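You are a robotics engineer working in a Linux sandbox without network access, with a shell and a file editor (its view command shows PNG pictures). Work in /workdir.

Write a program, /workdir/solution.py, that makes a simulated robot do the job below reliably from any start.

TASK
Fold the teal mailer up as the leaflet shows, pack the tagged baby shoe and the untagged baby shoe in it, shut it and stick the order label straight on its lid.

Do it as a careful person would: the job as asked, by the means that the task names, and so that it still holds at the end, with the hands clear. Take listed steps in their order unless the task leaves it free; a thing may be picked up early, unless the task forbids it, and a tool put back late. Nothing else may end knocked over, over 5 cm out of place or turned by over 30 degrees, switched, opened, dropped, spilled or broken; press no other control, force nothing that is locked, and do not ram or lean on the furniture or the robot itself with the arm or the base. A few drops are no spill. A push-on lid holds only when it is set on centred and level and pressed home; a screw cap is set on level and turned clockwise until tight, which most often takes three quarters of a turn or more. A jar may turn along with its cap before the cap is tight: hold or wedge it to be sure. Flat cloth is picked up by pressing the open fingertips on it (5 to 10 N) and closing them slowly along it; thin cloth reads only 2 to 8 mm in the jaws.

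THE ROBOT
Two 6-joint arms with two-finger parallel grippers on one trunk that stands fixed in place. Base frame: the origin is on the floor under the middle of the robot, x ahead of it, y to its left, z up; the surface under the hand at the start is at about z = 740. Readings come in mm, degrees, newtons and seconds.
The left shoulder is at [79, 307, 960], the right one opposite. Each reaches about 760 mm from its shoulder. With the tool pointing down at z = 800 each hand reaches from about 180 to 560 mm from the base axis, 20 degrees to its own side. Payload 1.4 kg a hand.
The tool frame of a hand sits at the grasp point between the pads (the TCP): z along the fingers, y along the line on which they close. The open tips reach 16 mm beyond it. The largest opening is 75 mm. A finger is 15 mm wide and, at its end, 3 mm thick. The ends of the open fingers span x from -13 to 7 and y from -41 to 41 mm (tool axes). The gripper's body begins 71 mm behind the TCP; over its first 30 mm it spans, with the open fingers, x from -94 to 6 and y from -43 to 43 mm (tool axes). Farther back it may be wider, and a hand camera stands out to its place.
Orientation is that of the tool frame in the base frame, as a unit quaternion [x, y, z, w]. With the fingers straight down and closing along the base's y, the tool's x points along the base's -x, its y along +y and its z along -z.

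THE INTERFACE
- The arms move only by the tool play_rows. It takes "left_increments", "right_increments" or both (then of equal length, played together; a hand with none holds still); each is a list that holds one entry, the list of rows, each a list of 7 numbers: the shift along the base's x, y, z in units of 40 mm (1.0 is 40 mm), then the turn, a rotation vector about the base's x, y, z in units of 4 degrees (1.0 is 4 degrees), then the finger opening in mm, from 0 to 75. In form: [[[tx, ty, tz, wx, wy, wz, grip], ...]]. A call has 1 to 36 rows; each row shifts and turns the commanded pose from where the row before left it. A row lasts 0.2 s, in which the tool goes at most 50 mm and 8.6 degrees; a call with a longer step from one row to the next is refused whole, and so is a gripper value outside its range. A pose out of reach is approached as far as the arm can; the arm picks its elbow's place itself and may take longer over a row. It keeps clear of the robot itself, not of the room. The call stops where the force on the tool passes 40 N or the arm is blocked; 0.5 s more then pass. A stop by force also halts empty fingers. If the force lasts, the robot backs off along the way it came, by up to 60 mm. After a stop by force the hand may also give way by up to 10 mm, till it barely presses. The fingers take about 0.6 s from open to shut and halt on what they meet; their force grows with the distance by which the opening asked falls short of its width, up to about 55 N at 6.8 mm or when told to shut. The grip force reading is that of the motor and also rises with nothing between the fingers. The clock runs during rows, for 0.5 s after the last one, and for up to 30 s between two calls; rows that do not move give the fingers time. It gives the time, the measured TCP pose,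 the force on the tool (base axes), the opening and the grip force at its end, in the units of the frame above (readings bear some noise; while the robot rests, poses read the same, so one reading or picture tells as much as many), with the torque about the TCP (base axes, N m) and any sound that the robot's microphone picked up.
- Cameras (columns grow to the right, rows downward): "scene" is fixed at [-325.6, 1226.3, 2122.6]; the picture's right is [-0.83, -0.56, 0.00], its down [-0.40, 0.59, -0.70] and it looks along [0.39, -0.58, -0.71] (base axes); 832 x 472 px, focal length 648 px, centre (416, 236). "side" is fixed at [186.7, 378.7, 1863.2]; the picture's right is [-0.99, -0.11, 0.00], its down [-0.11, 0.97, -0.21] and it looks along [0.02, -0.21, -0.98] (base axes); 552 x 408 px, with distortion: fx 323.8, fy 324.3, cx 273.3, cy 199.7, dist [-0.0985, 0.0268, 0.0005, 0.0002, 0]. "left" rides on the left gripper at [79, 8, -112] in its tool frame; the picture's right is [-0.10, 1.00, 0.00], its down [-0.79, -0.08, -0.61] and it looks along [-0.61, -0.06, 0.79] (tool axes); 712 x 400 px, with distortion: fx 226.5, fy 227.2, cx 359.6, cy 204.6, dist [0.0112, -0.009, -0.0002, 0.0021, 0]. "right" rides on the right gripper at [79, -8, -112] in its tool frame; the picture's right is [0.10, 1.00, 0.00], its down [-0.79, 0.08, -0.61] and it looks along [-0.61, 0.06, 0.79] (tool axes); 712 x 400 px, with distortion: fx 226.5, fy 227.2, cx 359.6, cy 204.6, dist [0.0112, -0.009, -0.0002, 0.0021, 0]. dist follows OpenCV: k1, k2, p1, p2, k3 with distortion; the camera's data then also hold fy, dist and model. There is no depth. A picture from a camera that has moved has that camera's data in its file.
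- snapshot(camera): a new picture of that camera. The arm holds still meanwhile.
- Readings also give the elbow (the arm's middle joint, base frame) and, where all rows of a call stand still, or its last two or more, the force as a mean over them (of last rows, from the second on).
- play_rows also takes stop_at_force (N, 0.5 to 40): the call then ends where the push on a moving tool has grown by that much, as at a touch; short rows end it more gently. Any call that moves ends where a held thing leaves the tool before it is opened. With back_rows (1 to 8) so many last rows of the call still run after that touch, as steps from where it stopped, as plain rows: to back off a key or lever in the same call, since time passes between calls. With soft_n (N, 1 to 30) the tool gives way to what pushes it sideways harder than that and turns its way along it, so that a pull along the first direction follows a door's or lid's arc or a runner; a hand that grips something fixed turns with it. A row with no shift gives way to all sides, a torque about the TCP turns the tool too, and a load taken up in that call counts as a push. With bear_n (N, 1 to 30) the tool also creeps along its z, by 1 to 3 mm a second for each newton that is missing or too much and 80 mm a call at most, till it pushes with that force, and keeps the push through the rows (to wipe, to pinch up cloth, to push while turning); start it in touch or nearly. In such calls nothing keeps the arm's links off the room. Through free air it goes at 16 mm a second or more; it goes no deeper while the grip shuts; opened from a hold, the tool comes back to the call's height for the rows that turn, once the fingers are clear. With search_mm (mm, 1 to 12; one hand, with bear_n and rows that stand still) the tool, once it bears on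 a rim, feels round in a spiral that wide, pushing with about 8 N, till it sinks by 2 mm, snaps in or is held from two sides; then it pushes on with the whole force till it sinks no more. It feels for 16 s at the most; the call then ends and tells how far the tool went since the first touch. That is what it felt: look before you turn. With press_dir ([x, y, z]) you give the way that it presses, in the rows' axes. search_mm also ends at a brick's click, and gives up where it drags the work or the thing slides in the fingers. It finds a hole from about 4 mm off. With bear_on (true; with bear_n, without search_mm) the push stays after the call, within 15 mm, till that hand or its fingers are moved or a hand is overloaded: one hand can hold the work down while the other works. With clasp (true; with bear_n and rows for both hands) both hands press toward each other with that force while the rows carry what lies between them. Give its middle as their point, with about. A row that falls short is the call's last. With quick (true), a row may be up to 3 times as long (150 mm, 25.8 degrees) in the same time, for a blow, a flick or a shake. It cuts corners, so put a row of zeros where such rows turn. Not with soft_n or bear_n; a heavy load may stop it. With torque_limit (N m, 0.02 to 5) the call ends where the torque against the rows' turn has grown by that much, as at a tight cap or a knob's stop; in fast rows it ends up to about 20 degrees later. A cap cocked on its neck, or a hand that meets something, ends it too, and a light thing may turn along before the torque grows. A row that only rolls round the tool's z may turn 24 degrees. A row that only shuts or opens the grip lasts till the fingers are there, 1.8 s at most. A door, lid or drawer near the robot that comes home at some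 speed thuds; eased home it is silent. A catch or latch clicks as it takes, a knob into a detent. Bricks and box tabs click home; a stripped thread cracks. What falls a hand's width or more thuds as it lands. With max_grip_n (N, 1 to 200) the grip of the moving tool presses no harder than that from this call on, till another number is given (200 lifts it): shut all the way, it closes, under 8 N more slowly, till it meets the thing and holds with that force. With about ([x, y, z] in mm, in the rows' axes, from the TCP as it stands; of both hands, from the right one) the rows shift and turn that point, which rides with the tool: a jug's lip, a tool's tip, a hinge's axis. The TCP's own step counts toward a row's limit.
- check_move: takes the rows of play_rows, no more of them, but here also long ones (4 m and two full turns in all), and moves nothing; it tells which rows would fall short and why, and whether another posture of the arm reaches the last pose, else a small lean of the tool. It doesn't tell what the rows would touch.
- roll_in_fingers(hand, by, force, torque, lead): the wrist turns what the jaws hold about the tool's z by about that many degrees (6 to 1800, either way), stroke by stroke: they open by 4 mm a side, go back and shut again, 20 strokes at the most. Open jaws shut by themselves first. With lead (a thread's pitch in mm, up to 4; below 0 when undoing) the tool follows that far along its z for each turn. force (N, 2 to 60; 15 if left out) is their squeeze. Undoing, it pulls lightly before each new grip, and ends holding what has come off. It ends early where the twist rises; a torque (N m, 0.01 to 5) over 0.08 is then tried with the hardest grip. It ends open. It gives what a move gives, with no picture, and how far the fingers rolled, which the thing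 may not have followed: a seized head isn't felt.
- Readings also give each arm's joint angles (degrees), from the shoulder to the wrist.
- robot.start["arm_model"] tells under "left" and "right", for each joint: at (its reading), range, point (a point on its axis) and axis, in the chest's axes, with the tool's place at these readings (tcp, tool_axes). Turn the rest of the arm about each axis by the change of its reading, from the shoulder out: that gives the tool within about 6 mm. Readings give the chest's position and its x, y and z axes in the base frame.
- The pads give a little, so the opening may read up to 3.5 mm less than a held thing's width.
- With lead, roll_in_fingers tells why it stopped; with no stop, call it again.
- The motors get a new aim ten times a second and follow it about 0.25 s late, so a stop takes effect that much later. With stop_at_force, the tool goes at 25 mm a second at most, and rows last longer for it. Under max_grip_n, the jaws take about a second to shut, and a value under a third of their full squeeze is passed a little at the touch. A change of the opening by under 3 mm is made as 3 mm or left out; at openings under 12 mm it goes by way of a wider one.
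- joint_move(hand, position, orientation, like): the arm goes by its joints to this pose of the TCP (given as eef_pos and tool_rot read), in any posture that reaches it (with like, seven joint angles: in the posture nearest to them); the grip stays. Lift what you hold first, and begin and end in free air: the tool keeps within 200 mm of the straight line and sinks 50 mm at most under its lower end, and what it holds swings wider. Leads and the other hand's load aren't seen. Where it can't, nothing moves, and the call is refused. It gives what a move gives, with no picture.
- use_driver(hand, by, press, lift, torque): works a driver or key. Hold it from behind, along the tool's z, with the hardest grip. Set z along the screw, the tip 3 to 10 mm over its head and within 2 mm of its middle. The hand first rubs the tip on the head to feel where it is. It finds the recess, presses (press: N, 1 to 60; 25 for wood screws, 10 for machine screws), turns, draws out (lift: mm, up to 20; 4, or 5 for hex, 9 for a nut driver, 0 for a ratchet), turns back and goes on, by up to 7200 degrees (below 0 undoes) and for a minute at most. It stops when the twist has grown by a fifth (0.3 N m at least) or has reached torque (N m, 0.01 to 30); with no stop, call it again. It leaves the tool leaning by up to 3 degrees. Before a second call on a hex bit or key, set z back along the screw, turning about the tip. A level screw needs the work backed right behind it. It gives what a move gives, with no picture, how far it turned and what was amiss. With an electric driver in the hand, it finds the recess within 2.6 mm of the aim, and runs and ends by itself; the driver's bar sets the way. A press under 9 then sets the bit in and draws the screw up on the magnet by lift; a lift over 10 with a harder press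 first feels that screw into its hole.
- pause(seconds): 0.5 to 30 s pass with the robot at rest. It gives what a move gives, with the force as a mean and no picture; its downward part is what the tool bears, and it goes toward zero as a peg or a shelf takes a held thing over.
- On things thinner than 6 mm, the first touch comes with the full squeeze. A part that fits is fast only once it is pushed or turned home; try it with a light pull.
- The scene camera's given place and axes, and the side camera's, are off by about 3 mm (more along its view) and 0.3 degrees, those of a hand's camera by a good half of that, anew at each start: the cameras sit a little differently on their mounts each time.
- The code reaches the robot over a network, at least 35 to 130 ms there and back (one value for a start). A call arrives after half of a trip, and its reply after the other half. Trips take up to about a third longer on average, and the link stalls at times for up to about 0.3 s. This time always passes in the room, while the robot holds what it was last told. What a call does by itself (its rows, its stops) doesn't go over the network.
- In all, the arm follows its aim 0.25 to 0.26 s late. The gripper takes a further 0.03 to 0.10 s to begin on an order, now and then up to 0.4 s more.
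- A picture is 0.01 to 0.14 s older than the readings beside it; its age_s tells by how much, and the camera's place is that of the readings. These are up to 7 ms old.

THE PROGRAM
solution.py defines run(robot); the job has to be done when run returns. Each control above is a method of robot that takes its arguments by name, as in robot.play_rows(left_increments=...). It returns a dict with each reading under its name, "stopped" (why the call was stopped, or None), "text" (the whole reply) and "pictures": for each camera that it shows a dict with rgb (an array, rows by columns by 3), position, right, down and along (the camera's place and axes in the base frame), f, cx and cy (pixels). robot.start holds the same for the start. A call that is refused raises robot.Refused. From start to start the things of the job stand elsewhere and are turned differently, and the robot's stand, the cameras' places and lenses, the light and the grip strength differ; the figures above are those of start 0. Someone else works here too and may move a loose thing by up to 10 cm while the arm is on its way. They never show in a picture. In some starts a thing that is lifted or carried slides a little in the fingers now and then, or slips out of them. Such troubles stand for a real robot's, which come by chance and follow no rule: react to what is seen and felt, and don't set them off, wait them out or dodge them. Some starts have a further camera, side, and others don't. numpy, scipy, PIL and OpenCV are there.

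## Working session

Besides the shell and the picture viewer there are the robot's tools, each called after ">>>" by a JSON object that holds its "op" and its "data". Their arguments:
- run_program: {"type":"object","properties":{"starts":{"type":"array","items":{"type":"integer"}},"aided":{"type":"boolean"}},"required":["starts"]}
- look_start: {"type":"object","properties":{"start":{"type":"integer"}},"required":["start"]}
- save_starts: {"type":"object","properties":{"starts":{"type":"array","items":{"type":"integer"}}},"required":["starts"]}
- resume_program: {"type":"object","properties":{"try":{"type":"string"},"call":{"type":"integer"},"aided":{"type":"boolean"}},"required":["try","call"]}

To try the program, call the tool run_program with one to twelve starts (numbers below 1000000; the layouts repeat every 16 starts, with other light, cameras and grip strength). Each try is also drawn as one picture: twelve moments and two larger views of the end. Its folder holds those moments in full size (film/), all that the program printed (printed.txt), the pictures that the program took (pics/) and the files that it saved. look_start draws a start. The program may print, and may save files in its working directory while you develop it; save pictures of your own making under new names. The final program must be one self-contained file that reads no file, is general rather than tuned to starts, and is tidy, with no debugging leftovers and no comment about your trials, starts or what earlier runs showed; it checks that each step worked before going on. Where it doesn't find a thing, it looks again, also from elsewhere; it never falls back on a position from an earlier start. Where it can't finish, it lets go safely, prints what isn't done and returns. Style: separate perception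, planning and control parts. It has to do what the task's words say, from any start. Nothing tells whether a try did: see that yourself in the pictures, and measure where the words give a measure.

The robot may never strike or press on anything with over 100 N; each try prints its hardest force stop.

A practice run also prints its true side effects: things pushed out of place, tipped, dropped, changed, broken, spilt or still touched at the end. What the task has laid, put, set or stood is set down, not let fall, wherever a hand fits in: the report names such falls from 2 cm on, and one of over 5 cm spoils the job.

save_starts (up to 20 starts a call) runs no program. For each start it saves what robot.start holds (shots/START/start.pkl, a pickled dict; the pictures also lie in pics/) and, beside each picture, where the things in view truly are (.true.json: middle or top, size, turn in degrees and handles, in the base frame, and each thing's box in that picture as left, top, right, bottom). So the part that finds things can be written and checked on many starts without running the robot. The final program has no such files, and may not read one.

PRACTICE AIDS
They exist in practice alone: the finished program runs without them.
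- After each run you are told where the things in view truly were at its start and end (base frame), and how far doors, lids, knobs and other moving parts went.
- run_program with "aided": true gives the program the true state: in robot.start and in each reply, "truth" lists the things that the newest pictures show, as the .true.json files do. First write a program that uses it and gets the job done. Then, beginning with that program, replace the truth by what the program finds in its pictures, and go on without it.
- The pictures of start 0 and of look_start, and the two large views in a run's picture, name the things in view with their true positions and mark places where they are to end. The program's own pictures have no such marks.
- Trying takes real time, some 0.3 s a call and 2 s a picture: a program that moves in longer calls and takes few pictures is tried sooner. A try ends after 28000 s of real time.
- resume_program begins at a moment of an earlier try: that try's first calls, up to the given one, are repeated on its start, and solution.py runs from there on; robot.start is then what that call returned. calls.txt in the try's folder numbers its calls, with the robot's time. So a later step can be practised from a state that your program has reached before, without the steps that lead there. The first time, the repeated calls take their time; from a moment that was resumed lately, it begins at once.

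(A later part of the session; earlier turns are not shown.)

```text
truly, at the start (base frame, mm): teal mailer middle [268.0, 49.0, 741.0], turned -106.0 degrees; tagged baby shoe middle [299.0, 287.0, 761.0], turned -162.0 degrees; teal mailer inside top [272.0, 48.0, 742.0], turned -106.0 degrees; untagged baby shoe middle [494.0, 340.0, 761.0], turned -79.0 degrees; order label middle [445.0, -402.0, 815.0], turned -97.0 degrees; teal mailer left inner wall middle [316.0, 219.0, 741.0], turned to 0.0 degrees (shut 90.0, open 0.0); teal mailer left wall top middle [308.0, 189.0, 741.0], turned to 0.0 degrees (shut 90.0, open 0.0); teal mailer left outer wall middle [299.0, 159.0, 741.0], turned to 0.0 degrees (shut 90.0, open 0.0); teal mailer left back ear middle [384.0, 131.0, 741.0], turned to 0.0 degrees (shut 90.0, open 0.0); teal mailer left front ear middle [212.0, 180.0, 741.0], turned to -0.0 degrees (shut 90.0, open 0.0); teal mailer right outer wall middle [237.0, -62.0, 741.0], turned to 0.0 degrees (shut 90.0, open 0.0); teal mailer right wall top middle [228.0, -92.0, 741.0], turned to 0.0 degrees (shut 90.0, open 0.0); teal mailer right back ear middle [324.0, -82.0, 741.0], turned to 0.0 degrees (shut 90.0, open 0.0); teal mailer right inner wall middle [220.0, -122.0, 741.0], turned to 0.0 degrees (shut 90.0, open 0.0); teal mailer left lid wing middle [472.0, 94.0, 741.0], turned to 0.0 degrees (shut 90.0, open 0.0); teal mailer back wall middle [356.0, 24.0, 741.0], turned to -0.0 degrees (shut 90.0, open 0.0)
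truly, at the end (base frame, mm): teal mailer middle [398.0, -4.0, 741.0], turned -89.0 degrees; tagged baby shoe middle [369.0, -10.0, 763.0], turned 90.0 degrees; teal mailer inside top [402.0, -4.0, 742.0], turned -89.0 degrees; untagged baby shoe middle [417.0, 7.0, 763.0], turned -88.0 degrees; order label middle [395.0, -20.0, 799.0], turned -89.0 degrees; label feeder middle [485.0, -407.0, 777.0], turned -97.0 degrees; teal mailer right wall top middle [400.0, -88.0, 799.0], turned to 89.2 degrees (shut 90.0, open 0.0); teal mailer right front ear middle [365.0, -88.0, 769.0], turned to 89.5 degrees (shut 90.0, open 0.0); teal mailer right outer wall middle [400.0, -90.0, 770.0], turned to 89.5 degrees (shut 90.0, open 0.0); teal mailer left wall top middle [396.0, 80.0, 799.0], turned to 88.8 degrees (shut 90.0, open 0.0); teal mailer right inner wall middle [400.0, -85.0, 771.0], turned to 90.1 degrees (shut 90.0, open 0.0); teal mailer left front ear middle [361.0, 79.0, 769.0], turned to 89.6 degrees (shut 90.0, open 0.0); teal mailer left outer wall middle [396.0, 82.0, 770.0], turned to 89.6 degrees (shut 90.0, open 0.0); teal mailer right back ear middle [434.0, -87.0, 768.0], turned to 89.6 degrees (shut 90.0, open 0.0); teal mailer left inner wall middle [396.0, 77.0, 771.0], turned to 90.7 degrees (shut 90.0, open 0.0); teal mailer left lid wing middle [394.0, 72.0, 775.0], turned to 93.6 degrees (shut 90.0, open 0.0)
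truly, parts that move: teal mailer left inner wall turns from 90 (shut) to 0 (open) degrees: 0 at the start, -0.3 to 106.2 on the way, 90.7 at the end; teal mailer left wall top turns from 90 (shut) to 0 (open) degrees: 0 at the start, -0.3 to 103.1 on the way, 88.8 at the end; teal mailer left outer wall turns from 90 (shut) to 0 (open) degrees: 0 at the start, -6.6 to 90.4 on the way, 89.6 at the end; teal mailer left back ear turns from 90 (shut) to 0 (open) degrees: 0 at the start, -5.1 to 126.8 on the way, 89.6 at the end; teal mailer left front ear turns from 90 (shut) to 0 (open) degrees: -0 at the start, -2.8 to 126.7 on the way, 89.6 at the end; teal mailer right outer wall turns from 90 (shut) to 0 (open) degrees: 0 at the start, -6.4 to 90.4 on the way, 89.5 at the end; teal mailer right wall top turns from 90 (shut) to 0 (open) degrees: 0 at the start, -0.5 to 103.2 on the way, 89.2 at the end; teal mailer right back ear turns from 90 (shut) to 0 (open) degrees: 0 at the start, -5.1 to 127 on the way, 89.6 at the end

start 69: the program ran to its end; ended at 883 s after 418 calls; force stops 0; side effects: none; picture: runs/091_start69/film.png
truly, at the start (base frame, mm): teal mailer middle [458.0, 158.0, 741.0], turned -136.0 degrees; tagged baby shoe middle [605.0, 390.0, 761.0], turned 159.0 degrees; teal mailer inside top [461.0, 155.0, 742.0], turned -136.0 degrees; untagged baby shoe middle [406.0, 426.0, 761.0], turned 43.0 degrees; order label middle [556.0, -224.0, 815.0], turned -81.0 degrees; teal mailer right inner wall middle [332.0, 34.0, 741.0], turned to 0.0 degrees (shut 90.0, open 0.0); teal mailer right wall top middle [354.0, 56.0, 741.0], turned to 0.0 degrees (shut 90.0, open 0.0); teal mailer right outer wall middle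 [376.0, 77.0, 741.0], turned to 0.0 degrees (shut 90.0, open 0.0); teal mailer front wall middle [395.0, 223.0, 741.0], turned to 0.0 degrees (shut 90.0, open 0.0); teal mailer right front ear middle [316.0, 144.0, 741.0], turned to -0.0 degrees (shut 90.0, open 0.0); teal mailer right back ear middle [441.0, 16.0, 741.0], turned to 0.0 degrees (shut 90.0, open 0.0); teal mailer left front ear middle [475.0, 299.0, 741.0], turned to -0.0 degrees (shut 90.0, open 0.0); teal mailer right lid wing middle [515.0, -43.0, 741.0], turned to 0.0 degrees (shut 90.0, open 0.0); teal mailer left outer wall middle [541.0, 238.0, 741.0], turned to 0.0 degrees (shut 90.0, open 0.0); teal mailer left wall top middle [563.0, 260.0, 741.0], turned to 0.0 degrees (shut 90.0, open 0.0); teal mailer back wall middle [522.0, 93.0, 741.0], turned to -0.0 degrees (shut 90.0, open 0.0)
truly, at the end (base frame, mm): teal mailer middle [411.0, -10.0, 741.0], turned -87.0 degrees; tagged baby shoe middle [384.0, -27.0, 763.0], turned 95.0 degrees; teal mailer inside top [415.0, -10.0, 742.0], turned -87.0 degrees; untagged baby shoe middle [431.0, -2.0, 763.0], turned -86.0 degrees; order label middle [412.0, -30.0, 798.0], turned -87.0 degrees; teal mailer right wall top middle [416.0, -93.0, 799.0], turned to 88.4 degrees (shut 90.0, open 0.0); teal mailer right outer wall middle [417.0, -96.0, 770.0], turned to 89.6 degrees (shut 90.0, open 0.0); teal mailer left wall top middle [406.0, 74.0, 799.0], turned to 89.7 degrees (shut 90.0, open 0.0); teal mailer right inner wall middle [416.0, -91.0, 771.0], turned to 91.0 degrees (shut 90.0, open 0.0); teal mailer right lid wing middle [414.0, -86.0, 775.0], turned to 94.4 degrees (shut 90.0, open 0.0); teal mailer left front ear middle [372.0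, 72.0, 769.0], turned to 89.5 degrees (shut 90.0, open 0.0); teal mailer left outer wall middle [406.0, 76.0, 770.0], turned to 89.6 degrees (shut 90.0, open 0.0); teal mailer right back ear middle [450.0, -91.0, 768.0], turned to 89.6 degrees (shut 90.0, open 0.0); teal mailer left inner wall middle [407.0, 71.0, 771.0], turned to 90.0 degrees (shut 90.0, open 0.0); teal mailer left lid wing middle [405.0, 68.0, 775.0], turned to 89.8 degrees (shut 90.0, open 0.0); label feeder middle [596.0, -218.0, 777.0], turned -81.0 degrees
truly, parts that move: teal mailer right inner wall turns from 90 (shut) to 0 (open) degrees: 0 at the start, 0 to 108.9 on the way, 91 at the end; teal mailer right wall top turns from 90 (shut) to 0 (open) degrees: 0 at the start, -0.5 to 103.4 on the way, 88.4 at the end; teal mailer right outer wall turns from 90 (shut) to 0 (open) degrees: 0 at the start, -6 to 90.4 on the way, 89.6 at the end; teal mailer front wall turns from 90 (shut) to 0 (open) degrees: 0 at the start, 0 to 91.4 on the way, 89.1 at the end; teal mailer right front ear turns from 90 (shut) to 0 (open) degrees: -0 at the start, -2.4 to 127.2 on the way, 89.5 at the end; teal mailer right back ear turns from 90 (shut) to 0 (open) degrees: 0 at the start, -5 to 127.2 on the way, 89.6 at the end; teal mailer left front ear turns from 90 (shut) to 0 (open) degrees: -0 at the start, -2.4 to 128 on the way, 89.5 at the end; teal mailer right lid wing turns from 90 (shut) to 0 (open) degrees: 0 at the start, 0 to 171.8 on the way, 94.4 at the end

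start 71: the program ran to its end; ended at 889 s after 425 calls; force stops 0; side effects: none; picture: runs/091_start71/film.png
truly, at the start (base frame, mm): teal mailer middle [508.0, 173.0, 741.0], turned -170.0 degrees; tagged baby shoe middle [437.0, 336.0, 761.0], turned 142.0 degrees; teal mailer inside top [509.0, 169.0, 742.0], turned -170.0 degrees; untagged baby shoe middle [400.0, 472.0, 761.0], turned 12.0 degrees; order label middle [469.0, -362.0, 815.0], turned -78.0 degrees; teal mailer right front ear middle [383.0, 242.0, 741.0], turned to -0.0 degrees (shut 90.0, open 0.0); teal mailer right back ear middle [414.0, 66.0, 741.0], turned to 0.0 degrees (shut 90.0, open 0.0); teal mailer right inner wall middle [333.0, 143.0, 741.0], turned to 0.0 degrees (shut 90.0, open 0.0); teal mailer right lid wing middle [442.0, -24.0, 741.0], turned to 0.0 degrees (shut 90.0, open 0.0); teal mailer right wall top middle [364.0, 148.0, 741.0], turned to 0.0 degrees (shut 90.0, open 0.0); teal mailer right outer wall middle [395.0, 153.0, 741.0], turned to 0.0 degrees (shut 90.0, open 0.0); teal mailer front wall middle [492.0, 263.0, 741.0], turned to 0.0 degrees (shut 90.0, open 0.0); teal mailer lid middle [539.0, -5.0, 741.0], turned to 0.0 degrees (shut 90.0, open 0.0); teal mailer back wall middle [524.0, 84.0, 741.0], turned to -0.0 degrees (shut 90.0, open 0.0); teal mailer tuck flap middle [554.0, -90.0, 741.0], turned to -0.0 degrees (shut 90.0, open 0.0); teal mailer left front ear middle [602.0, 281.0, 741.0], turned to -0.0 degrees (shut 90.0, open 0.0)
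truly, at the end (base frame, mm): teal mailer middle [407.0, 2.0, 741.0], turned -67.0 degrees; tagged baby shoe middle [389.0, -18.0, 763.0], turned 119.0 degrees; teal mailer inside top [410.0, 4.0, 742.0], turned -67.0 degrees; untagged baby shoe middle [424.0, 10.0, 763.0], turned -67.0 degrees; order label middle [409.0, -15.0, 798.0], turned -67.0 degrees; label feeder middle [508.0, -353.0, 777.0], turned -78.0 degrees; teal mailer left wall top middle [374.0, 79.0, 799.0], turned to 88.2 degrees (shut 90.0, open 0.0); teal mailer left outer wall middle [373.0, 82.0, 770.0], turned to 89.6 degrees (shut 90.0, open 0.0); teal mailer left back ear middle [405.0, 93.0, 768.0], turned to 89.6 degrees (shut 90.0, open 0.0); teal mailer left inner wall middle [375.0, 77.0, 771.0], turned to 91.5 degrees (shut 90.0, open 0.0); teal mailer left lid wing middle [375.0, 72.0, 775.0], turned to 93.4 degrees (shut 90.0, open 0.0); teal mailer left front ear middle [342.0, 66.0, 769.0], turned to 89.5 degrees (shut 90.0, open 0.0); teal mailer right front ear middle [408.0, -88.0, 769.0], turned to 89.5 degrees (shut 90.0, open 0.0); teal mailer right wall top middle [440.0, -75.0, 799.0], turned to 88.7 degrees (shut 90.0, open 0.0); teal mailer right outer wall middle [440.0, -77.0, 770.0], turned to 89.6 degrees (shut 90.0, open 0.0); teal mailer right lid wing middle [436.0, -70.0, 775.0], turned to 89.2 degrees (shut 90.0, open 0.0)
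truly, parts that move: teal mailer right front ear turns from 90 (shut) to 0 (open) degrees: -0 at the start, -2.6 to 128.1 on the way, 89.5 at the end; teal mailer right back ear turns from 90 (shut) to 0 (open) degrees: 0 at the start, -4.8 to 127.3 on the way, 89.6 at the end; teal mailer right inner wall turns from 90 (shut) to 0 (open) degrees: 0 at the start, -4.5 to 107.2 on the way, 90.6 at the end; teal mailer right lid wing turns from 90 (shut) to 0 (open) degrees: 0 at the start, 0 to 119.7 on the way, 89.2 at the end; teal mailer right wall top turns from 90 (shut) to 0 (open) degrees: 0 at the start, -15.4 to 103.4 on the way, 88.7 at the end; teal mailer right outer wall turns from 90 (shut) to 0 (open) degrees: 0 at the start, -4.9 to 90.4 on the way, 89.6 at the end; teal mailer front wall turns from 90 (shut) to 0 (open) degrees: 0 at the start, 0 to 90.6 on the way, 89.3 at the end; teal mailer lid turns from 90 (shut) to 0 (open) degrees: 0 at the start, -65.8 to 90.8 on the way, 90.7 at the end

start 73: the program ran to its end; ended at 865 s after 404 calls; force stops 0; side effects: none; picture: runs/091_start73/film.png
truly, at the start (base frame, mm): teal mailer middle [259.0, 150.0, 741.0], turned -111.0 degrees; tagged baby shoe middle [368.0, 392.0, 761.0], turned -10.0 degrees; teal mailer inside top [262.0, 148.0, 742.0], turned -111.0 degrees; untagged baby shoe middle [471.0, 498.0, 761.0], turned 13.0 degrees; order label middle [281.0, -270.0, 815.0], turned -53.0 degrees; teal mailer right back ear middle [302.0, 14.0, 741.0], turned to 0.0 degrees (shut 90.0, open 0.0); teal mailer right outer wall middle [217.0, 43.0, 741.0], turned to 0.0 degrees (shut 90.0, open 0.0); teal mailer right wall top middle [205.0, 14.0, 741.0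], turned to 0.0 degrees (shut 90.0, open 0.0); teal mailer right inner wall middle [194.0, -15.0, 741.0], turned to 0.0 degrees (shut 90.0, open 0.0); teal mailer right lid wing middle [393.0, -9.0, 741.0], turned to 0.0 degrees (shut 90.0, open 0.0); teal mailer back wall middle [344.0, 117.0, 741.0], turned to -0.0 degrees (shut 90.0, open 0.0); teal mailer right front ear middle [135.0, 79.0, 741.0], turned to -0.0 degrees (shut 90.0, open 0.0); teal mailer lid middle [427.0, 84.0, 741.0], turned to 0.0 degrees (shut 90.0, open 0.0); teal mailer front wall middle [174.0, 183.0, 741.0], turned to 0.0 degrees (shut 90.0, open 0.0); label feeder middle [313.0, -246.0, 777.0], turned -53.0 degrees; teal mailer left back ear middle [382.0, 221.0, 741.0], turned to 0.0 degrees (shut 90.0, open 0.0)
truly, at the end (base frame, mm): teal mailer middle [429.0, 36.0, 741.0], turned -71.0 degrees; tagged baby shoe middle [444.0, 49.0, 763.0], turned -70.0 degrees; teal mailer inside top [433.0, 37.0, 742.0], turned -71.0 degrees; untagged baby shoe middle [400.0, 30.0, 763.0], turned -70.0 degrees; order label middle [430.0, 22.0, 798.0], turned -71.0 degrees; label feeder middle [313.0, -246.0, 777.0], turned -53.0 degrees; teal mailer left wall top middle [402.0, 115.0, 799.0], turned to 88.1 degrees (shut 90.0, open 0.0); teal mailer left outer wall middle [401.0, 118.0, 770.0], turned to 89.6 degrees (shut 90.0, open 0.0); teal mailer left front ear middle [369.0, 104.0, 769.0], turned to 89.5 degrees (shut 90.0, open 0.0); teal mailer left inner wall middle [403.0, 113.0, 771.0], turned to 91.5 degrees (shut 90.0, open 0.0); teal mailer left lid wing middle [402.0, 109.0, 775.0], turned to 89.3 degrees (shut 90.0, open 0.0); teal mailer left back ear middle [434.0, 126.0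, 768.0], turned to 89.6 degrees (shut 90.0, open 0.0); teal mailer lid middle [429.0, 36.0, 797.0], turned to 90.7 degrees (shut 90.0, open 0.0); teal mailer right wall top middle [456.0, -43.0, 799.0], turned to 88.5 degrees (shut 90.0, open 0.0); teal mailer right outer wall middle [457.0, -45.0, 770.0], turned to 89.6 degrees (shut 90.0, open 0.0); teal mailer tuck flap middle [372.0, 17.0, 769.0], turned to 89.7 degrees (shut 90.0, open 0.0)
truly, parts that move: teal mailer right back ear turns from 90 (shut) to 0 (open) degrees: 0 at the start, -5.6 to 127.1 on the way, 89.6 at the end; teal mailer right outer wall turns from 90 (shut) to 0 (open) degrees: 0 at the start, -6.6 to 90.4 on the way, 89.6 at the end; teal mailer right wall top turns from 90 (shut) to 0 (open) degrees: 0 at the start, -0.5 to 103.2 on the way, 88.5 at the end; teal mailer right inner wall turns from 90 (shut) to 0 (open) degrees: 0 at the start, -1.2 to 103.6 on the way, 90.9 at the end; teal mailer right lid wing turns from 90 (shut) to 0 (open) degrees: 0 at the start, 0 to 169.8 on the way, 93.5 at the end; teal mailer back wall turns from 90 (shut) to 0 (open) degrees: -0 at the start, -0.1 to 91.3 on the way, 91.2 at the end; teal mailer right front ear turns from 90 (shut) to 0 (open) degrees: -0 at the start, -3.1 to 127.6 on the way, 89.5 at the end; teal mailer lid turns from 90 (shut) to 0 (open) degrees: 0 at the start, -63.2 to 90.7 on the way, 90.7 at the end

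start 79: the program ran to its end; ended at 1048 s after 521 calls; force stops 0; side effects: none; picture: runs/091_start79/film.png
truly, at the start (base frame, mm): teal mailer middle [379.0, -45.0, 741.0], turned -99.0 degrees; tagged baby shoe middle [395.0, 259.0, 761.0], turned 162.0 degrees; teal mailer inside top [382.0, -46.0, 742.0], turned -99.0 degrees; untagged baby shoe middle [421.0, 422.0, 761.0], turned 55.0 degrees; order label middle [431.0, -416.0, 815.0], turned -56.0 degrees; teal mailer left front ear middle [308.0, 79.0, 741.0], turned to -0.0 degrees (shut 90.0, open 0.0); teal mailer left inner wall middle [407.0, 130.0, 741.0], turned to 0.0 degrees (shut 90.0, open 0.0); teal mailer left wall top middle [402.0, 99.0, 741.0], turned to 0.0 degrees (shut 90.0, open 0.0); teal mailer left outer wall middle [397.0, 68.0, 741.0], turned to 0.0 degrees (shut 90.0, open 0.0); teal mailer front wall middle [289.0, -31.0, 741.0], turned to 0.0 degrees (shut 90.0, open 0.0); teal mailer right front ear middle [272.0, -140.0, 741.0], turned to -0.0 degrees (shut 90.0, open 0.0); teal mailer right outer wall middle [360.0, -159.0, 741.0], turned to 0.0 degrees (shut 90.0, open 0.0); teal mailer left back ear middle [485.0, 50.0, 741.0], turned to 0.0 degrees (shut 90.0, open 0.0); teal mailer right wall top middle [355.0, -190.0, 741.0], turned to 0.0 degrees (shut 90.0, open 0.0); teal mailer right inner wall middle [350.0, -220.0, 741.0], turned to 0.0 degrees (shut 90.0, open 0.0); teal mailer right back ear middle [449.0, -169.0, 741.0], turned to 0.0 degrees (shut 90.0, open 0.0)
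truly, at the end (base frame, mm): teal mailer middle [433.0, -1.0, 741.0], turned -68.0 degrees; tagged baby shoe middle [411.0, -18.0, 763.0], turned 113.0 degrees; teal mailer inside top [437.0, 0.0, 742.0], turned -68.0 degrees; untagged baby shoe middle [451.0, 10.0, 763.0], turned -63.0 degrees; order label middle [438.0, -19.0, 799.0], turned -67.0 degrees; label feeder middle [465.0, -394.0, 777.0], turned -56.0 degrees; teal mailer left wall top middle [401.0, 76.0, 799.0], turned to 87.9 degrees (shut 90.0, open 0.0); teal mailer left outer wall middle [401.0, 78.0, 770.0], turned to 89.6 degrees (shut 90.0, open 0.0); teal mailer right front ear middle [433.0, -92.0, 769.0], turned to 89.5 degrees (shut 90.0, open 0.0); teal mailer left back ear middle [433.0, 89.0, 768.0], turned to 89.6 degrees (shut 90.0, open 0.0); teal mailer left inner wall middle [403.0, 74.0, 771.0], turned to 91.8 degrees (shut 90.0, open 0.0); teal mailer left lid wing middle [402.0, 70.0, 775.0], turned to 90.3 degrees (shut 90.0, open 0.0); teal mailer left front ear middle [369.0, 63.0, 769.0], turned to 89.5 degrees (shut 90.0, open 0.0); teal mailer right wall top middle [465.0, -79.0, 799.0], turned to 87.9 degrees (shut 90.0, open 0.0); teal mailer right outer wall middle [466.0, -81.0, 770.0], turned to 89.6 degrees (shut 90.0, open 0.0); teal mailer right lid wing middle [460.0, -72.0, 775.0], turned to 93.9 degrees (shut 90.0, open 0.0)
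truly, parts that move: teal mailer left front ear turns from 90 (shut) to 0 (open) degrees: -0 at the start, -0.4 to 127.6 on the way, 89.5 at the end; teal mailer left inner wall turns from 90 (shut) to 0 (open) degrees: 0 at the start, -0.4 to 107.2 on the way, 91.8 at the end; teal mailer left wall top turns from 90 (shut) to 0 (open) degrees: 0 at the start, -0.5 to 102.8 on the way, 87.9 at the end; teal mailer left outer wall turns from 90 (shut) to 0 (open) degrees: 0 at the start, -2 to 90.4 on the way, 89.6 at the end; teal mailer front wall turns from 90 (shut) to 0 (open) degrees: 0 at the start, 0 to 90.9 on the way, 89.3 at the end; teal mailer right front ear turns from 90 (shut) to 0 (open) degrees: -0 at the start, -0.4 to 126.9 on the way, 89.5 at the end; teal mailer right outer wall turns from 90 (shut) to 0 (open) degrees: 0 at the start, -5.9 to 90.4 on the way, 89.6 at the end; teal mailer left back ear turns from 90 (shut) to 0 (open) degrees: 0 at the start, -4.7 to 126.6 on the way, 89.6 at the end
Trouble trying to survey the table: the label is not in sight.
Trouble trying to survey the table: the label is not in sight.

start 65: the program ran to its end; ended at 943 s after 434 calls; force stops 0; side effects: none; picture: runs/091_start65/film.png
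truly, at the start (base frame, mm): teal mailer middle [389.0, 138.0, 741.0], turned 139.0 degrees; tagged baby shoe middle [480.0, 416.0, 761.0], turned -170.0 degrees; teal mailer inside top [386.0, 135.0, 742.0], turned 139.0 degrees; untagged baby shoe middle [513.0, 502.0, 761.0], turned -10.0 degrees; order label middle [544.0, -260.0, 815.0], turned -63.0 degrees; teal mailer lid middle [270.0, 1.0, 741.0], turned to -0.0 degrees (shut 90.0, open 0.0); teal mailer back wall middle [329.0, 69.0, 741.0], turned to -0.0 degrees (shut 90.0, open 0.0); teal mailer tuck flap middle [213.0, -65.0, 741.0], turned to -0.0 degrees (shut 90.0, open 0.0); teal mailer left lid wing middle [344.0, -66.0, 741.0], turned to 0.0 degrees (shut 90.0, open 0.0); teal mailer right lid wing middle [194.0, 64.0, 741.0], turned to 0.0 degrees (shut 90.0, open 0.0); teal mailer left back ear middle [414.0, -3.0, 741.0], turned to 0.0 degrees (shut 90.0, open 0.0); teal mailer right back ear middle [246.0, 143.0, 741.0], turned to 0.0 degrees (shut 90.0, open 0.0); teal mailer left outer wall middle [476.0, 62.0, 741.0], turned to 0.0 degrees (shut 90.0, open 0.0); teal mailer right outer wall middle [302.0, 213.0, 741.0], turned to 0.0 degrees (shut 90.0, open 0.0); teal mailer left wall top middle [499.0, 42.0, 741.0], turned to 0.0 degrees (shut 90.0, open 0.0); teal mailer right wall top middle [278.0, 233.0, 741.0], turned to 0.0 degrees (shut 90.0, open 0.0)
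truly, at the end (base frame, mm): teal mailer middle [392.0, -7.0, 741.0], turned -66.0 degrees; tagged baby shoe middle [412.0, -9.0, 763.0], turned 112.0 degrees; teal mailer inside top [396.0, -5.0, 742.0], turned -66.0 degrees; untagged baby shoe middle [371.0, -19.0, 763.0], turned -70.0 degrees; order label middle [396.0, -23.0, 798.0], turned -67.0 degrees; teal mailer left wall top middle [358.0, 70.0, 799.0], turned to 88.2 degrees (shut 90.0, open 0.0); teal mailer right front ear middle [394.0, -97.0, 769.0], turned to 89.6 degrees (shut 90.0, open 0.0); teal mailer left back ear middle [389.0, 84.0, 768.0], turned to 89.6 degrees (shut 90.0, open 0.0); teal mailer right wall top middle [426.0, -83.0, 799.0], turned to 88.3 degrees (shut 90.0, open 0.0); teal mailer left outer wall middle [357.0, 72.0, 770.0], turned to 89.6 degrees (shut 90.0, open 0.0); label feeder middle [580.0, -242.0, 777.0], turned -63.0 degrees; teal mailer left inner wall middle [359.0, 67.0, 771.0], turned to 91.4 degrees (shut 90.0, open 0.0); teal mailer right outer wall middle [427.0, -85.0, 770.0], turned to 89.6 degrees (shut 90.0, open 0.0); teal mailer left front ear middle [327.0, 56.0, 769.0], turned to 89.6 degrees (shut 90.0, open 0.0); teal mailer right lid wing middle [421.0, -77.0, 775.0], turned to 93.8 degrees (shut 90.0, open 0.0); teal mailer right inner wall middle [425.0, -81.0, 771.0], turned to 91.1 degrees (shut 90.0, open 0.0)
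truly, parts that move: teal mailer lid turns from 90 (shut) to 0 (open) degrees: -0 at the start, -63.4 to 91.4 on the way, 90.8 at the end; teal mailer back wall turns from 90 (shut) to 0 (open) degrees: -0 at the start, -0.1 to 91.3 on the way, 91.1 at the end; teal mailer tuck flap turns from 90 (shut) to 0 (open) degrees: -0 at the start, -0 to 99.7 on the way, 90.2 at the end; teal mailer left lid wing turns from 90 (shut) to 0 (open) degrees: 0 at the start, 0 to 144.4 on the way, 89.3 at the end; teal mailer right lid wing turns from 90 (shut) to 0 (open) degrees: 0 at the start, 0 to 170.6 on the way, 93.8 at the end; teal mailer left back ear turns from 90 (shut) to 0 (open) degrees: 0 at the start, -3.3 to 127.6 on the way, 89.6 at the end; teal mailer right back ear turns from 90 (shut) to 0 (open) degrees: 0 at the start, -3.3 to 127.8 on the way, 89.6 at the end; teal mailer left outer wall turns from 90 (shut) to 0 (open) degrees: 0 at the start, -7 to 90.4 on the way, 89.6 at the end
```

```bash
cd /workdir; ls -la --time-style=full-iso runs/091_start*/log.txt | awk '{print $7,$9}'; for s in 48 64 79; do echo == $s; grep -E "room:|stances|find_label|>>|  ! " runs/091_start$s/log.txt | grep -v "click" | cut -c1-260 | head -40; done
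```

```text
03:18:50.451294382 runs/091_start48/log.txt
03:13:09.687801823 runs/091_start64/log.txt
03:13:05.774061657 runs/091_start65/log.txt
03:13:03.757278107 runs/091_start66/log.txt
03:11:22.840508252 runs/091_start69/log.txt
03:11:33.656106087 runs/091_start71/log.txt
03:11:14.569494095 runs/091_start73/log.txt
03:11:35.725408204 runs/091_start74/log.txt
03:14:02.438693139 runs/091_start76/log.txt
04:26:24.405845638 runs/091_start77/log.txt
03:11:02.903426560 runs/091_start78/log.txt
03:14:48.100378197 runs/091_start79/log.txt
== 48
  find_label guess (256,-200,-15) -> None score 0.33 true (265,-204,-98)
  find_label guess (256,-200,-15) -> None score 0.38 true (265,-204,-98)
  find_label guess (256,-200,-15) -> ('(248,-221,-9)', array([ -2.5, -22.2,   0.7]), np.float64(6.1)) score 0.23 true (265,-204,-98)
  room: front 200.0 leaflet 690.0 label (248,-221,-9) 816 shoes (368,552,54) (296,444,174) | true (298,444,-178) (373,555,-126) (265,-204,-98) (305,-210,-98)
  stances (380,30,0)=3 left None
  stances (380,30,0)=3 (460,-55,-90)=2 (420,40,-90)=0 left None
  stances (380,30,0)=3 (460,-55,-90)=2 (420,40,-90)=0 (435,10,-76)=6 left ('left', 24, -1)
  find_label guess (248,-221,-9) -> None score 0.24 true (276,-220,-121)
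  find_label guess (292,-216,-27) -> None score 0.21 true (276,-220,-121)
  find_label guess (292,-216,-27) -> None score 0.29 true (276,-220,-121)
  find_label guess (292,-216,-30) -> None score 0.21 true (276,-220,-121)
  find_label guess (292,-216,-30) -> None score 0.31 true (276,-220,-121)
  find_label guess (292,-216,-30) -> None score 0.20 true (276,-220,-121)
>> Trouble trying to take the label: the label is not where it seemed to be.
  find_label guess (292,-216,-30) -> None score 0.30 true (276,-220,-121)
  find_label guess (284,-216,-42) -> None score 0.32 true (276,-220,-121)
  find_label guess (284,-216,-42) -> None score 0.38 true (276,-220,-121)
  find_label guess (284,-216,-42) -> None score 0.37 true (276,-220,-121)
  find_label guess (288,-220,-42) -> None score 0.28 true (276,-220,-121)
  find_label guess (288,-220,-42) -> None score 0.37 true (276,-220,-121)
  find_label guess (288,-220,-42) -> None score 0.31 true (276,-220,-121)
  find_label guess (288,-220,-42) -> None score 0.17 true (276,-220,-121)
  find_label guess (288,-220,-42) -> None score 0.35 true (276,-220,-121)
  find_label guess (288,-216,-27) -> None score 0.30 true (276,-220,-121)
>> Trouble trying to take the label: the label is not where it seemed to be.
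  find_label guess (288,-216,-27) -> None score 0.37 true (276,-220,-121)
  find_label guess (288,-216,-27) -> None score 0.26 true (276,-220,-121)
  find_label guess (288,-216,-27) -> None score 0.37 true (276,-220,-121)
  find_label guess (284,-216,-42) -> None score 0.33 true (276,-220,-121)
  find_label guess (284,-216,-42) -> None score 0.38 true (276,-220,-121)
  find_label guess (284,-216,-42) -> None score 0.35 true (276,-219,-121)
  find_label guess (284,-216,-42) -> None score 0.33 true (276,-219,-121)
  find_label guess (284,-216,-42) -> None score 0.36 true (276,-219,-121)
  find_label guess (284,-216,-42) -> None score 0.38 true (276,-219,-121)
  find_label guess (284,-216,-42) -> None score 0.18 true (276,-219,-121)
>> Trouble trying to take the label: the label is not where it seemed to be.
  find_label guess (284,-216,-42) -> None score 0.37 true (276,-219,-122)
  find_label guess (288,-216,-42) -> None score 0.27 true (276,-219,-122)
  find_label guess (288,-216,-42) -> None score 0.37 true (276,-219,-122)
  find_label guess (288,-216,-42) -> None score 0.37 true (276,-219,-122)
== 64
  find_label guess (276,-188,-15) -> None score 0.26 true (264,-203,-98)
  find_label guess (276,-188,-15) -> None score 0.30 true (264,-203,-98)
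  room: front 200.0 leaflet 690.0 label (276,-188,-15) 815 shoes (368,556,54) (296,444,174) | true (297,445,-178) (373,556,-126) (264,-203,-98) (304,-209,-98)
  stances (410,-5,7)=138 left None
  stances (410,-5,7)=138 (445,115,-83)=1 (455,-10,-90)=25 (420,130,-90)=0 (460,10,-85)=3 left None
  stances (410,-5,7)=138 (445,115,-83)=1 (455,-10,-90)=25 (420,130,-90)=0 (460,10,-85)=3 (425,80,-70)=18 left ('left', 24, -1)
  find_label guess (276,-188,-15) -> None score 0.37 true (264,-204,-98)
  find_label guess (276,-188,-15) -> None score 0.26 true (264,-204,-98)
  find_label guess (276,-188,-15) -> None score 0.28 true (264,-204,-98)
  ! 414 stopped in row 15 (right hand): the force on the tool passed its limit at 40 N (the readings are from after the stop); the commanded pose is now the measured one [] [0.0, 0.5, 0.2] [0.3, 0.2, 0.3] pick_label:2818/hover_at_label:2799/travel:2323
>> Trouble trying to take the label: a move was stopped (stopped in row 15 (right hand): the force on the tool passed its limit at 40 N (the readings are from after the stop); the commanded pose is now the measured one).
  find_label guess (276,-188,-15) -> None score 0.33 true (264,-204,-98)
  find_label guess (276,-184,-15) -> None score 0.32 true (264,-204,-98)
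  find_label guess (276,-184,-15) -> None score 0.26 true (264,-204,-98)
  find_label guess (276,-184,-15) -> None score 0.38 true (264,-204,-99)
  find_label guess (276,-184,-15) -> None score 0.32 true (264,-204,-99)
  find_label guess (276,-184,-15) -> None score 0.28 true (264,-204,-99)
  find_label guess (276,-184,-15) -> None score 0.38 true (264,-204,-99)
  find_label guess (276,-184,-21) -> None score 0.32 true (264,-204,-99)
  find_label guess (276,-184,-21) -> None score 0.26 true (264,-204,-99)
>> Trouble trying to take the label: the label is not where it seemed to be.
  ! 450 stopped in row 16 (right hand): the force on the tool passed its limit at 40 N (the readings are from after the stop); the commanded pose is now the measured one [] [-0.4, -0.1, -0.2] [-0.7, -0.6, 0.8] pick_label:2818/hover_at_label:2799/travel:2323
>> Trouble trying to take the label: a move was stopped (stopped in row 16 (right hand): the force on the tool passed its limit at 40 N (the readings are from after the stop); the commanded pose is now the measured one).
  find_label guess (276,-184,-21) -> None score 0.39 true (264,-203,-99)
  find_label guess (272,-184,-27) -> None score 0.31 true (264,-203,-99)
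  find_label guess (272,-184,-27) -> None score 0.28 true (264,-203,-99)
  find_label guess (272,-184,-27) -> None score 0.38 true (264,-203,-99)
  find_label guess (276,-188,-15) -> None score 0.26 true (264,-203,-99)
  find_label guess (276,-188,-15) -> None score 0.29 true (264,-203,-99)
  find_label guess (276,-188,-15) -> None score 0.32 true (264,-203,-99)
  find_label guess (276,-184,-21) -> None score 0.32 true (264,-203,-99)
  find_label guess (276,-184,-21) -> None score 0.26 true (264,-203,-99)
>> Trouble trying to take the label: the label is not where it seemed to be.
  find_label guess (276,-184,-21) -> None score 0.39 true (264,-203,-99)
  find_label guess (276,-184,-21) -> None score 0.32 true (264,-203,-99)
  find_label guess (276,-184,-21) -> None score 0.27 true (264,-203,-99)
  find_label guess (276,-184,-21) -> None score 0.39 true (264,-203,-99)
  find_label guess (276,-184,-21) -> None score 0.33 true (264,-203,-99)
  find_label guess (276,-184,-21) -> None score 0.27 true (264,-203,-99)
  find_label guess (276,-184,-21) -> None score 0.38 true (264,-203,-99)
== 79
>> Trouble trying to survey the table: the label is not in sight.
>> Trouble trying to survey the table: the label is not in sight.
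  find_label guess (424,-408,-27) -> None score 0.18 true (420,-415,-56)
  find_label guess (424,-408,-27) -> ('(421,-413,-55)', array([-0.2, -5.2,  3.5]), np.float64(-28.4)) score 0.13 true (420,-415,-56)
  room: front 232.0 leaflet 738.0 label (421,-413,-55) 819 shoes (408,428,54) (380,260,162) | true (384,260,162) (410,423,55) (420,-415,-56) (453,-393,-56)
  stances (405,0,0)=0 left None
  stances (405,0,0)=0 (380,0,-90)=0 left None
  stances (405,0,0)=0 (380,0,-90)=0 (420,5,-68)=12 left ('left', 0, -1)
  find_label guess (421,-413,-55) -> ('(418,-418,-56)', array([ 2.9, -6. , -0.3]), np.float64(-0.6)) score 0.39 true (421,-415,-56)
  find_label guess (418,-418,-56) -> None score 0.19 true (435,-408,-56)
  find_label guess (442,-12,-68) -> ('(445,-13,-68)', array([2.2, 2.8, 1. ]), np.float64(-0.2)) score 0.59 true (444,-14,-68)
  find_label guess (429,-19,-69) -> ('(426,-18,-69)', array([-1.1, -2.3, -1.8]), np.float64(-0.5)) score 0.73 true (426,-18,-67)
```

```bash
cd /workdir; tail -5 runs/091_start77/log.txt | cut -c1-250; tail -3 runs/091_start77/trace.txt | cut -c1-250; ls -la --time-style=full-iso runs/091_start77/ | head -50 | awk '{print $7,$9}' | sort | tail -12; cat off.py
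```

```text
  look 514 lr (403,39,-88) mv 2/0 err(-4,0,1) tilt 0  [n295 ov0.88]  0.6s
STEP 28 call 522 t=1091 cpu=88 press the label and the lid down
>> Trouble trying to press the label and the lid down: the controller broke the call off; the robot may have moved.
>> Trouble trying to press the label and the lid down: the controller broke the call off; the robot may have moved.
>> Trouble trying to press the label and the lid down: the controller broke the call off; the robot may have moved.
534 t1119 smooth_label:2867/travel:2323 L goal[ 19.  15. 106.] d[-370.7 -121.8   76.8] f[ 1.  0. -1.] w74.8
535 t1126 let_go:2749/let_go:2369 L goal[-351. -106.  183.] d[-8.7 -4.4 -3.1] f[-0.  2.  0.] w75.0
536 t1128 let_go:2749/let_go:2369 R goal[343. -52. 159.] d[-68.7  84.9 -36.1] f[ 1. -2. -0.] w75.0
03:12:37.842427991 ck_23.pkl
03:12:39.235480348 ck_24.pkl
03:13:02.386870108 ck_25.pkl
03:14:23.307716785 ck_26.pkl
03:14:48.883330331 ck_27.pkl
03:15:20.306685958 pics
03:16:05.687944473 .
03:16:05.689523428 ck_28.pkl
04:26:24.405845638 log.txt
04:26:24.405845638 printed.txt
04:37:13.313701336 trace.txt
04:37:13.347782098 .link
"""offline access to the pictures of a harness run"""
import sys,glob,pickle,json,copy
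sys.path.insert(0,'/workdir')
from lib2 import *
from util import save
np.set_printoptions(suppress=True,precision=1,linewidth=200)
def folder(run): return glob.glob(f'/workdir/runs/{run}*')[0]
def metas(run):
    d=folder(run);M=pickle.load(open(d+'/pics.pkl','rb'));files=sorted(f for f in glob.glob(d+'/pics/*.png'))
    files.sort(key=lambda f:int(f.split('/')[-1].split('_')[0]));files=files if 'Traceback' in open(d+'/log.txt').read() else files[:-1];files=files[len(files)-len(M):]
    for m,f in zip(M,files):
        assert f.endswith(m['camera']+'.png'),(f,m['n']);m['file']=f
    return M
def pic(m,models=None):
    p=Picture(m['camera'],dict(m['data'],rgb=cv2.imread(m['file'])[:,:,::-1].copy()),m['arms']);p.register(models or m['models']);p.gain=m['gain'];return p
def fmt(F): return 'None' if F is None else f'({F[0,3]:.0f},{F[1,3]:.0f},{heading(F):.0f})'
def true(m,name='teal mailer'):
    return next((shift(*t['centre'][:2],740)@turn(Z,t['yaw']) for t in m['truth'] or [] if t['name']==name),None)
def draw(p,mailer=None,polys=(),hid=False):
    im=p.rgb.copy()
    if hid: im[p.hidden]=im[p.hidden]//2+np.array([90,0,0],np.uint8)
    for poly in ([] if mailer is None else mailer.polygons())+list(polys):
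        pts=np.vstack([np.linspace(a,b,8) for a,b in zip(poly,np.roll(poly,-1,0))]);ok=(pts-p.pose[:3,3])@p.pose[:3,2]>15
        px=p.project(pts)
        for a,b,o in zip(px,np.roll(px,-1,0),ok&np.roll(ok,-1)):
            if o and np.abs([a,b]).max()<3000: cv2.line(im,tuple((a*8).astype(int)),tuple((b*8).astype(int)),(255,255,0),1,cv2.LINE_AA,3)
    return im
def sheet(ims,cols=2,path='/workdir/tmp/o.png',flip=False,scale=1):
    h,w=max(i.shape[0] for i in ims),max(i.shape[1] for i in ims)
    ims=[np.pad(i[::-1,::-1] if flip else i,((0,h-i.shape[0]),(0,w-i.shape[1]),(0,0))) for i in ims];ims+=[ims[0]*0]*(-len(ims)%cols)
    im=np.vstack([np.hstack(ims[i:i+cols]) for i in range(0,len(ims),cols)])
    save(path,cv2.resize(im,None,fx=scale,fy=scale,interpolation=cv2.INTER_AREA) if scale!=1 else im)
```

```bash
cd /workdir; grep -E ">>|  ! |STEP 2[5-8]|find_label" runs/091_start77/log.txt | grep -v click | cut -c1-220; tail -22 runs/091_start77/trace.txt | cut -c1-200; echo; sed -n '/STEP 17/,$p' runs/091_start74/log.txt | cut -c1-260
```

```text
  find_label guess (420,-176,-69) -> ('(419,-178,-67)', array([ 1.6, -1.6, -0.1]), np.float64(1.7)) score 0.65 true (421,-177,-67)
  ! 91 stopped in row 30 (left hand): the force on the tool passed its limit at 40 N (the readings are from after the stop); the commanded pose is now the measured one [] [-1.7, -0.5, 1.6] [-2.0, -2.2, 1.8] take_stance:2
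>> Trouble trying to lay the blank ready: a move was stopped (stopped in row 30 (left hand): the force on the tool passed its limit at 40 N (the readings are from after the stop); the commanded pose is now the measured o
  ! 180 stopped in row 7 (right hand): the force on the tool passed its limit at 40 N (the readings are from after the stop); the commanded pose is now the measured one [] [0.0, 0.2, -0.9] [0.8, -0.6, 0.9] fold_flap:2571
>> Trouble trying to fold the front wall: a move was stopped (stopped in row 7 (right hand): the force on the tool passed its limit at 40 N (the readings are from after the stop); the commanded pose is now the measured o
STEP 25 call 475 t=994 cpu=84 shut the lid
STEP 26 call 493 t=1038 cpu=87 take the label
  find_label guess (419,-178,-67) -> ('(419,-177,-67)', array([-0.7, -0. ,  0.8]), np.float64(0.4)) score 0.52 true (418,-177,-67)
  find_label guess (419,-177,-67) -> None score 0.19 true (429,-172,-67)
STEP 27 call 505 t=1056 cpu=87 stick the label on
  find_label guess (415,17,-88) -> ('(412,17,-89)', array([ 0.5, -2.8, -0.2]), np.float64(-1.0)) score 0.55 true (412,17,-88)
STEP 28 call 522 t=1091 cpu=88 press the label and the lid down
>> Trouble trying to press the label and the lid down: the controller broke the call off; the robot may have moved.
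>> Trouble trying to press the label and the lid down: the controller broke the call off; the robot may have moved.
>> Trouble trying to press the label and the lid down: the controller broke the call off; the robot may have moved.
513 t1073 stick_label:2852/bear_down:2360 L goal[-33.  -6.  61.] d[-1.6 -1.7 -0.9] f[-1.  1.  8.] w0.0
516 t1075 stick_label:2855 L(idle) goal[-31.  -7.  61.] d[-1.6 -1.7 -0.9] f[-0.  0.  7.] w0.0 | R goal[ 19. -12. 121.] d[-0.2 -0.8 -1.6] f[1. 1. 1.] w0.2
517 t1076 stick_label:2856/settle:2259 L(idle) goal[-31.  -7.  61.] d[-1.7 -1.7 -0.9] f[ 0. -0.  6.] w0.0 | R goal[ 19. -12. 121.] d[ 0.3 -0.8 -1. ] f[-1. -0. -1.] w0.2
518 t1076 stick_label:2856/settle:2259 L(idle) goal[-31.  -7.  61.] d[-1.7 -1.7 -0.9] f[0. 1. 6.] w0.0 | R goal[ 19. -12. 121.] d[-1.3  1.2  2.1] f[0. 0. 1.] w0.2
519 t1077 stick_label:2856/settle:2259 L(idle) goal[-31.  -7.  61.] d[-1.7 -1.7 -0.9] f[1. 1. 6.] w0.0 | R goal[ 19. -12. 121.] d[ 2.1 -0.7 -1.4] f[ 0. -1.  2.] w0.2
520 t1080 stick_label:2858 L(idle) goal[-31.  -7.  61.] d[-1.7 -1.7 -0.9] f[2. 1. 7.] w0.0 | R goal[ 19. -30.  73.] d[2.7 1.9 0.2] f[-0.  1.  1.] w0.2
521 t1085 stick_label:2859 L goal[19. 15. 61.] d[ 0.2  1.4 -0.4] f[ 0. -1. 13.] w0.0
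522 t1091 stick_label:2861 L(idle) goal[19. 15. 61.] d[ 0.2  0.9 -0.4] f[-0. -1. 13.] w0.0 | R goal[ 20. -59. 111.] d[ 4.2  0.7 -2.1] f[-0. -1.  0.] w10.3
523 t1093 smooth_label:2867/travel:2306 L goal[19. 15. 73.] d[-1.4 -4.2 -2.4] f[-0. -0. -2.] w0.0
524 t1095 smooth_label:2867/travel:2323 L goal[ 19.  15. 106.] d[1.  0.7 4. ] f[ 1.  0. -1.] w0.0
525 t1095 smooth_label:2868/rest:2330/travel:2323 R goal[ 414. -130.  195.] d[-392.5   69.8  -85.4] f[-0.  0. -0.] w10.3
526 t1100 let_go:2749/let_go:2369 L goal[ 21.  15. 110.] d[-1.5 -1.5 -7. ] f[-0. -2.  0.] w14.1
527 t1103 let_go:2749/let_go:2371/rest:2330/travel:2323 L goal[-345.  -99.  195.] d[-1.7 -3.  -7.5] f[-0.  2.  0.] w75.0
528 t1105 let_go:2749/let_go:2369 R goal[344. -60. 164.] d[-70.1  69.  -38.9] f[ 1. -1. -1.] w75.0
529 t1108 let_go:2749/let_go:2371/rest:2330/travel:2323 R goal[ 414. -130.  195.] d[-69.4  78.9 -30.7] f[-1.  2.  0.] w75.0
530 t1108 smooth_label:2867/travel:2323 L goal[ 19.  15. 106.] d[-366.2 -117.8   82. ] f[0. 2. 0.] w75.0
531 t1114 let_go:2749/let_go:2369 L goal[-346. -102.  188.] d[-4.9 -3.7 -5.5] f[-1.  1.  0.] w74.8
532 t1116 let_go:2749/let_go:2369 R goal[345. -51. 164.] d[-69.9  79.1 -34.8] f[ 1. -1.  0.] w75.0
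533 t1119 let_go:2749/let_go:2371/rest:2330/travel:2323 R goal[ 414. -130.  195.] d[-71.3  78.3 -35.6] f[-1.  1.  1.] w75.0
534 t1119 smooth_label:2867/travel:2323 L goal[ 19.  15. 106.] d[-370.7 -121.8   76.8] f[ 1.  0. -1.] w74.8
535 t1126 let_go:2749/let_go:2369 L goal[-351. -106.  183.] d[-8.7 -4.4 -3.1] f[-0.  2.  0.] w75.0
536 t1128 let_go:2749/let_go:2369 R goal[343. -52. 159.] d[-68.7  84.9 -36.1] f[ 1. -2. -0.] w75.0

STEP 17 call 253 t=542 cpu=45 raise the right outer wall
  look 257 l (380,179,-91) mv 2/0 err(1,-1,0) tilt 0 F=72/73 [n307 ov0.97]  0.4s
  pinch the front wall 1.1
  look 263 l (359,161,-86) mv 1/0 err(-1,-0,0) tilt 0  [n308 ov0.96]  0.3s
  look 266 rl (358,161,-86) mv 1/0 err(-1,-1,0) tilt 0 Ro=-1/0 Ri=0/0 [n628 ov0.97]  0.9s
  look 269 r (357,161,-86) mv 1/0 err(-1,-2,1) tilt 0  [n337 ov0.98]  0.3s
  look 274 r (359,161,-86) mv 1/0 err(-1,-1,0) tilt 0 Ro=1/0 Ri=7/6 [n337 ov0.98]  0.5s
  pinch the inner wall 1.0
  look 280 r (346,165,-89) mv 13/2 err(-6,-13,-2) tilt 0 F=73/58 Ro=55/58 [n118 ov0.88]  0.7s
STEP 18 call 280 t=597 cpu=49 raise the left outer wall
  look 284 l (359,159,-87) mv 14/2 err(1,-1,-0) tilt 0 F=57/58 [n289 ov0.96]  0.7s
  pinch the front wall 1.3
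  look 291 l (358,159,-87) mv 2/0 err(1,-1,-0) tilt 0 F=59/73 [n247 ov0.90]  0.5s
  look 294 lr (359,162,-87) mv 3/0 err(-2,-1,-0) tilt 0 F=64/73 Lo=-2/0 Li=6/0 [n471 ov0.90]  1.4s
  look 297 l (359,161,-87) mv 1/0 err(-1,-0,-0) tilt 0 Li=6/0 [n278 ov0.95]  0.3s
  look 302 l (358,162,-86) mv 1/0 err(-2,-1,-0) tilt 0 Lo=-1/0 Li=5/-1 [n309 ov0.96]  0.5s
  pinch the inner wall 0.8
  look 308 l (359,159,-86) mv 3/1 err(1,-0,1) tilt 0 Lo=51/32 Lt=3/32 Li=-2/6 [n189 ov0.86]  0.5s
STEP 19 call 308 t=656 cpu=54 lock the right side
  look 311 r (357,164,-87) mv 5/1 err(-4,-2,-0) tilt 0 F=71/72 Lo=49/32 Lt=3/32 Li=-2/6 [n387 ov0.96]  0.5s
  pinch the front wall 1.3
  look 316 l (356,163,-86) mv 2/0 err(0,-1,-0) tilt 0 B=50 Lo=48/28 Lt=3/31 Li=-2/6 [n396 ov0.79]  0.4s
  look 325 r (356,173,-85) mv 11/1 err(-10,1,1) tilt 4 Lo=47/22 Lt=3/31 Li=-2/6 Ro=59 [n304 ov0.93]  0.6s
  ! 330 None ['heard: click, click'] [1.2, -0.2, 7.8] [-0.7, -1.5, 15.6] lock_side:2684/roll_side_in:2658
STEP 20 call 331 t=709 cpu=56 lock the left side
  look 335 lr (354,171,-85) mv 3/0 err(-0,-1,1) tilt 0 Lo=38 Li=-2/6 [n615 ov0.93]  0.9s
  look 338 l (355,172,-85) mv 1/0 err(-1,-1,0) tilt 0 Lo=38/23 Li=-2/6 [n328 ov0.93]  0.5s
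  ! 341 stopped in row 2 (right hand): the force on the tool passed its limit at 40 N (the readings are from after the stop); the commanded pose is now the measured one [] [-1.0, 0.7, 2.2] [0.0, -0.9, -0.1] lock_side:2684/roll_side_in:2656
>> Trouble trying to lock the left side: a move was stopped (stopped in row 2 (right hand): the force on the tool passed its limit at 40 N (the readings are from after the stop); the commanded pose is now the measured one).
  look 354 lr (326,176,-79) mv 29/6 err(3,28,2) tilt 32 Lo=27/50 Lt=42/53 Li=48/55 [n108 ov0.73]  1.3s
>> Trouble trying to lock the left side: the mailer was not where it had been.
  look 361 l (295,164,-73) mv 34/5 err(-1,-1,0) tilt 0 F=90/90 Lo=27/50 Lt=42/53 Li=48/55 [n255 ov0.96]  0.5s
>> Trouble trying to lock the left side: the mailer was not where it had been.
  look 366 l (296,163,-74) mv 2/0 err(1,-1,-0) tilt 0 F=91/90 Lo=27/50 Li=48/55 [n256 ov0.99]  0.5s
  pinch the front wall 1.1
  look 373 l (371,154,-94) mv 4/0 err(-1,-3,-0) tilt 0 Lo=27/50 Li=48/55 [n266 ov0.98]  0.3s
  look 376 lr (372,153,-93) mv 1/0 err(-0,-1,0) tilt 0 Lo=70/50 Li=48/55 [n580 ov0.93]  0.8s
  look 379 l (372,155,-93) mv 2/0 err(-2,-2,0) tilt 0 Lo=69/50 Li=48/55 [n255 ov0.95]  0.4s
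  ! 381 stopped in row 6 (left hand): the force on the tool passed its limit at 42 N (the readings are from after the stop); the commanded pose is now the measured one [] [-0.3, -0.1, 2.6] [0.4, 0.0, 0.2] lock_side:2684/roll_side_in:2653
>> Trouble trying to lock the left side: a move was stopped (stopped in row 6 (left hand): the force on the tool passed its limit at 42 N (the readings are from after the stop); the commanded pose is now the measured one).
  look 393 l (370,151,-92) mv 4/1 err(2,-0,0) tilt 0 F=89/90 Lo=54/47 Lt=42/51 Li=48/56 [n249 ov0.98]  0.5s
  pinch the front wall 1.1
  look 399 l (359,142,-88) mv 3/0 err(-0,-1,0) tilt 0 Lt=41/51 Li=48/56 [n291 ov0.97]  0.4s
  look 402 lr (358,145,-88) mv 3/0 err(-3,-1,1) tilt 0 Lo=67 Lt=42/51 Li=48/56 [n550 ov0.93]  0.9s
  look 405 l (358,145,-88) mv 1/0 err(-3,-1,1) tilt 0 Lo=67/46 Li=48/56 [n237 ov0.94]  0.4s
  ! 414 stopped in row 10 (right hand): the force on the tool passed its limit at 40 N (the readings are from after the stop); the commanded pose is now the measured one [] [-0.2, 0.9, 0.5] [0.5, 0.7, 0.2] lock_side:2684/roll_side_in:2659
>> Trouble trying to lock the left side: a move was stopped (stopped in row 10 (right hand): the force on the tool passed its limit at 40 N (the readings are from after the stop); the commanded pose is now the measured one).
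GAVE UP
TRUE tagged b(-348,106,-89)z21 untagged(-364,-52,-97)z21 order la(313,60,-33)z75 Rt=87 Ro=90 Ri=92 Rfe=90 Rbe=90 F=88 B=88 Li=100 Lt=83 Lfe=90 Lo=40 Lbe=90 Lw=90 lid=-60 T=87 Rw=93
END call 425 t=941 cpu=74
```

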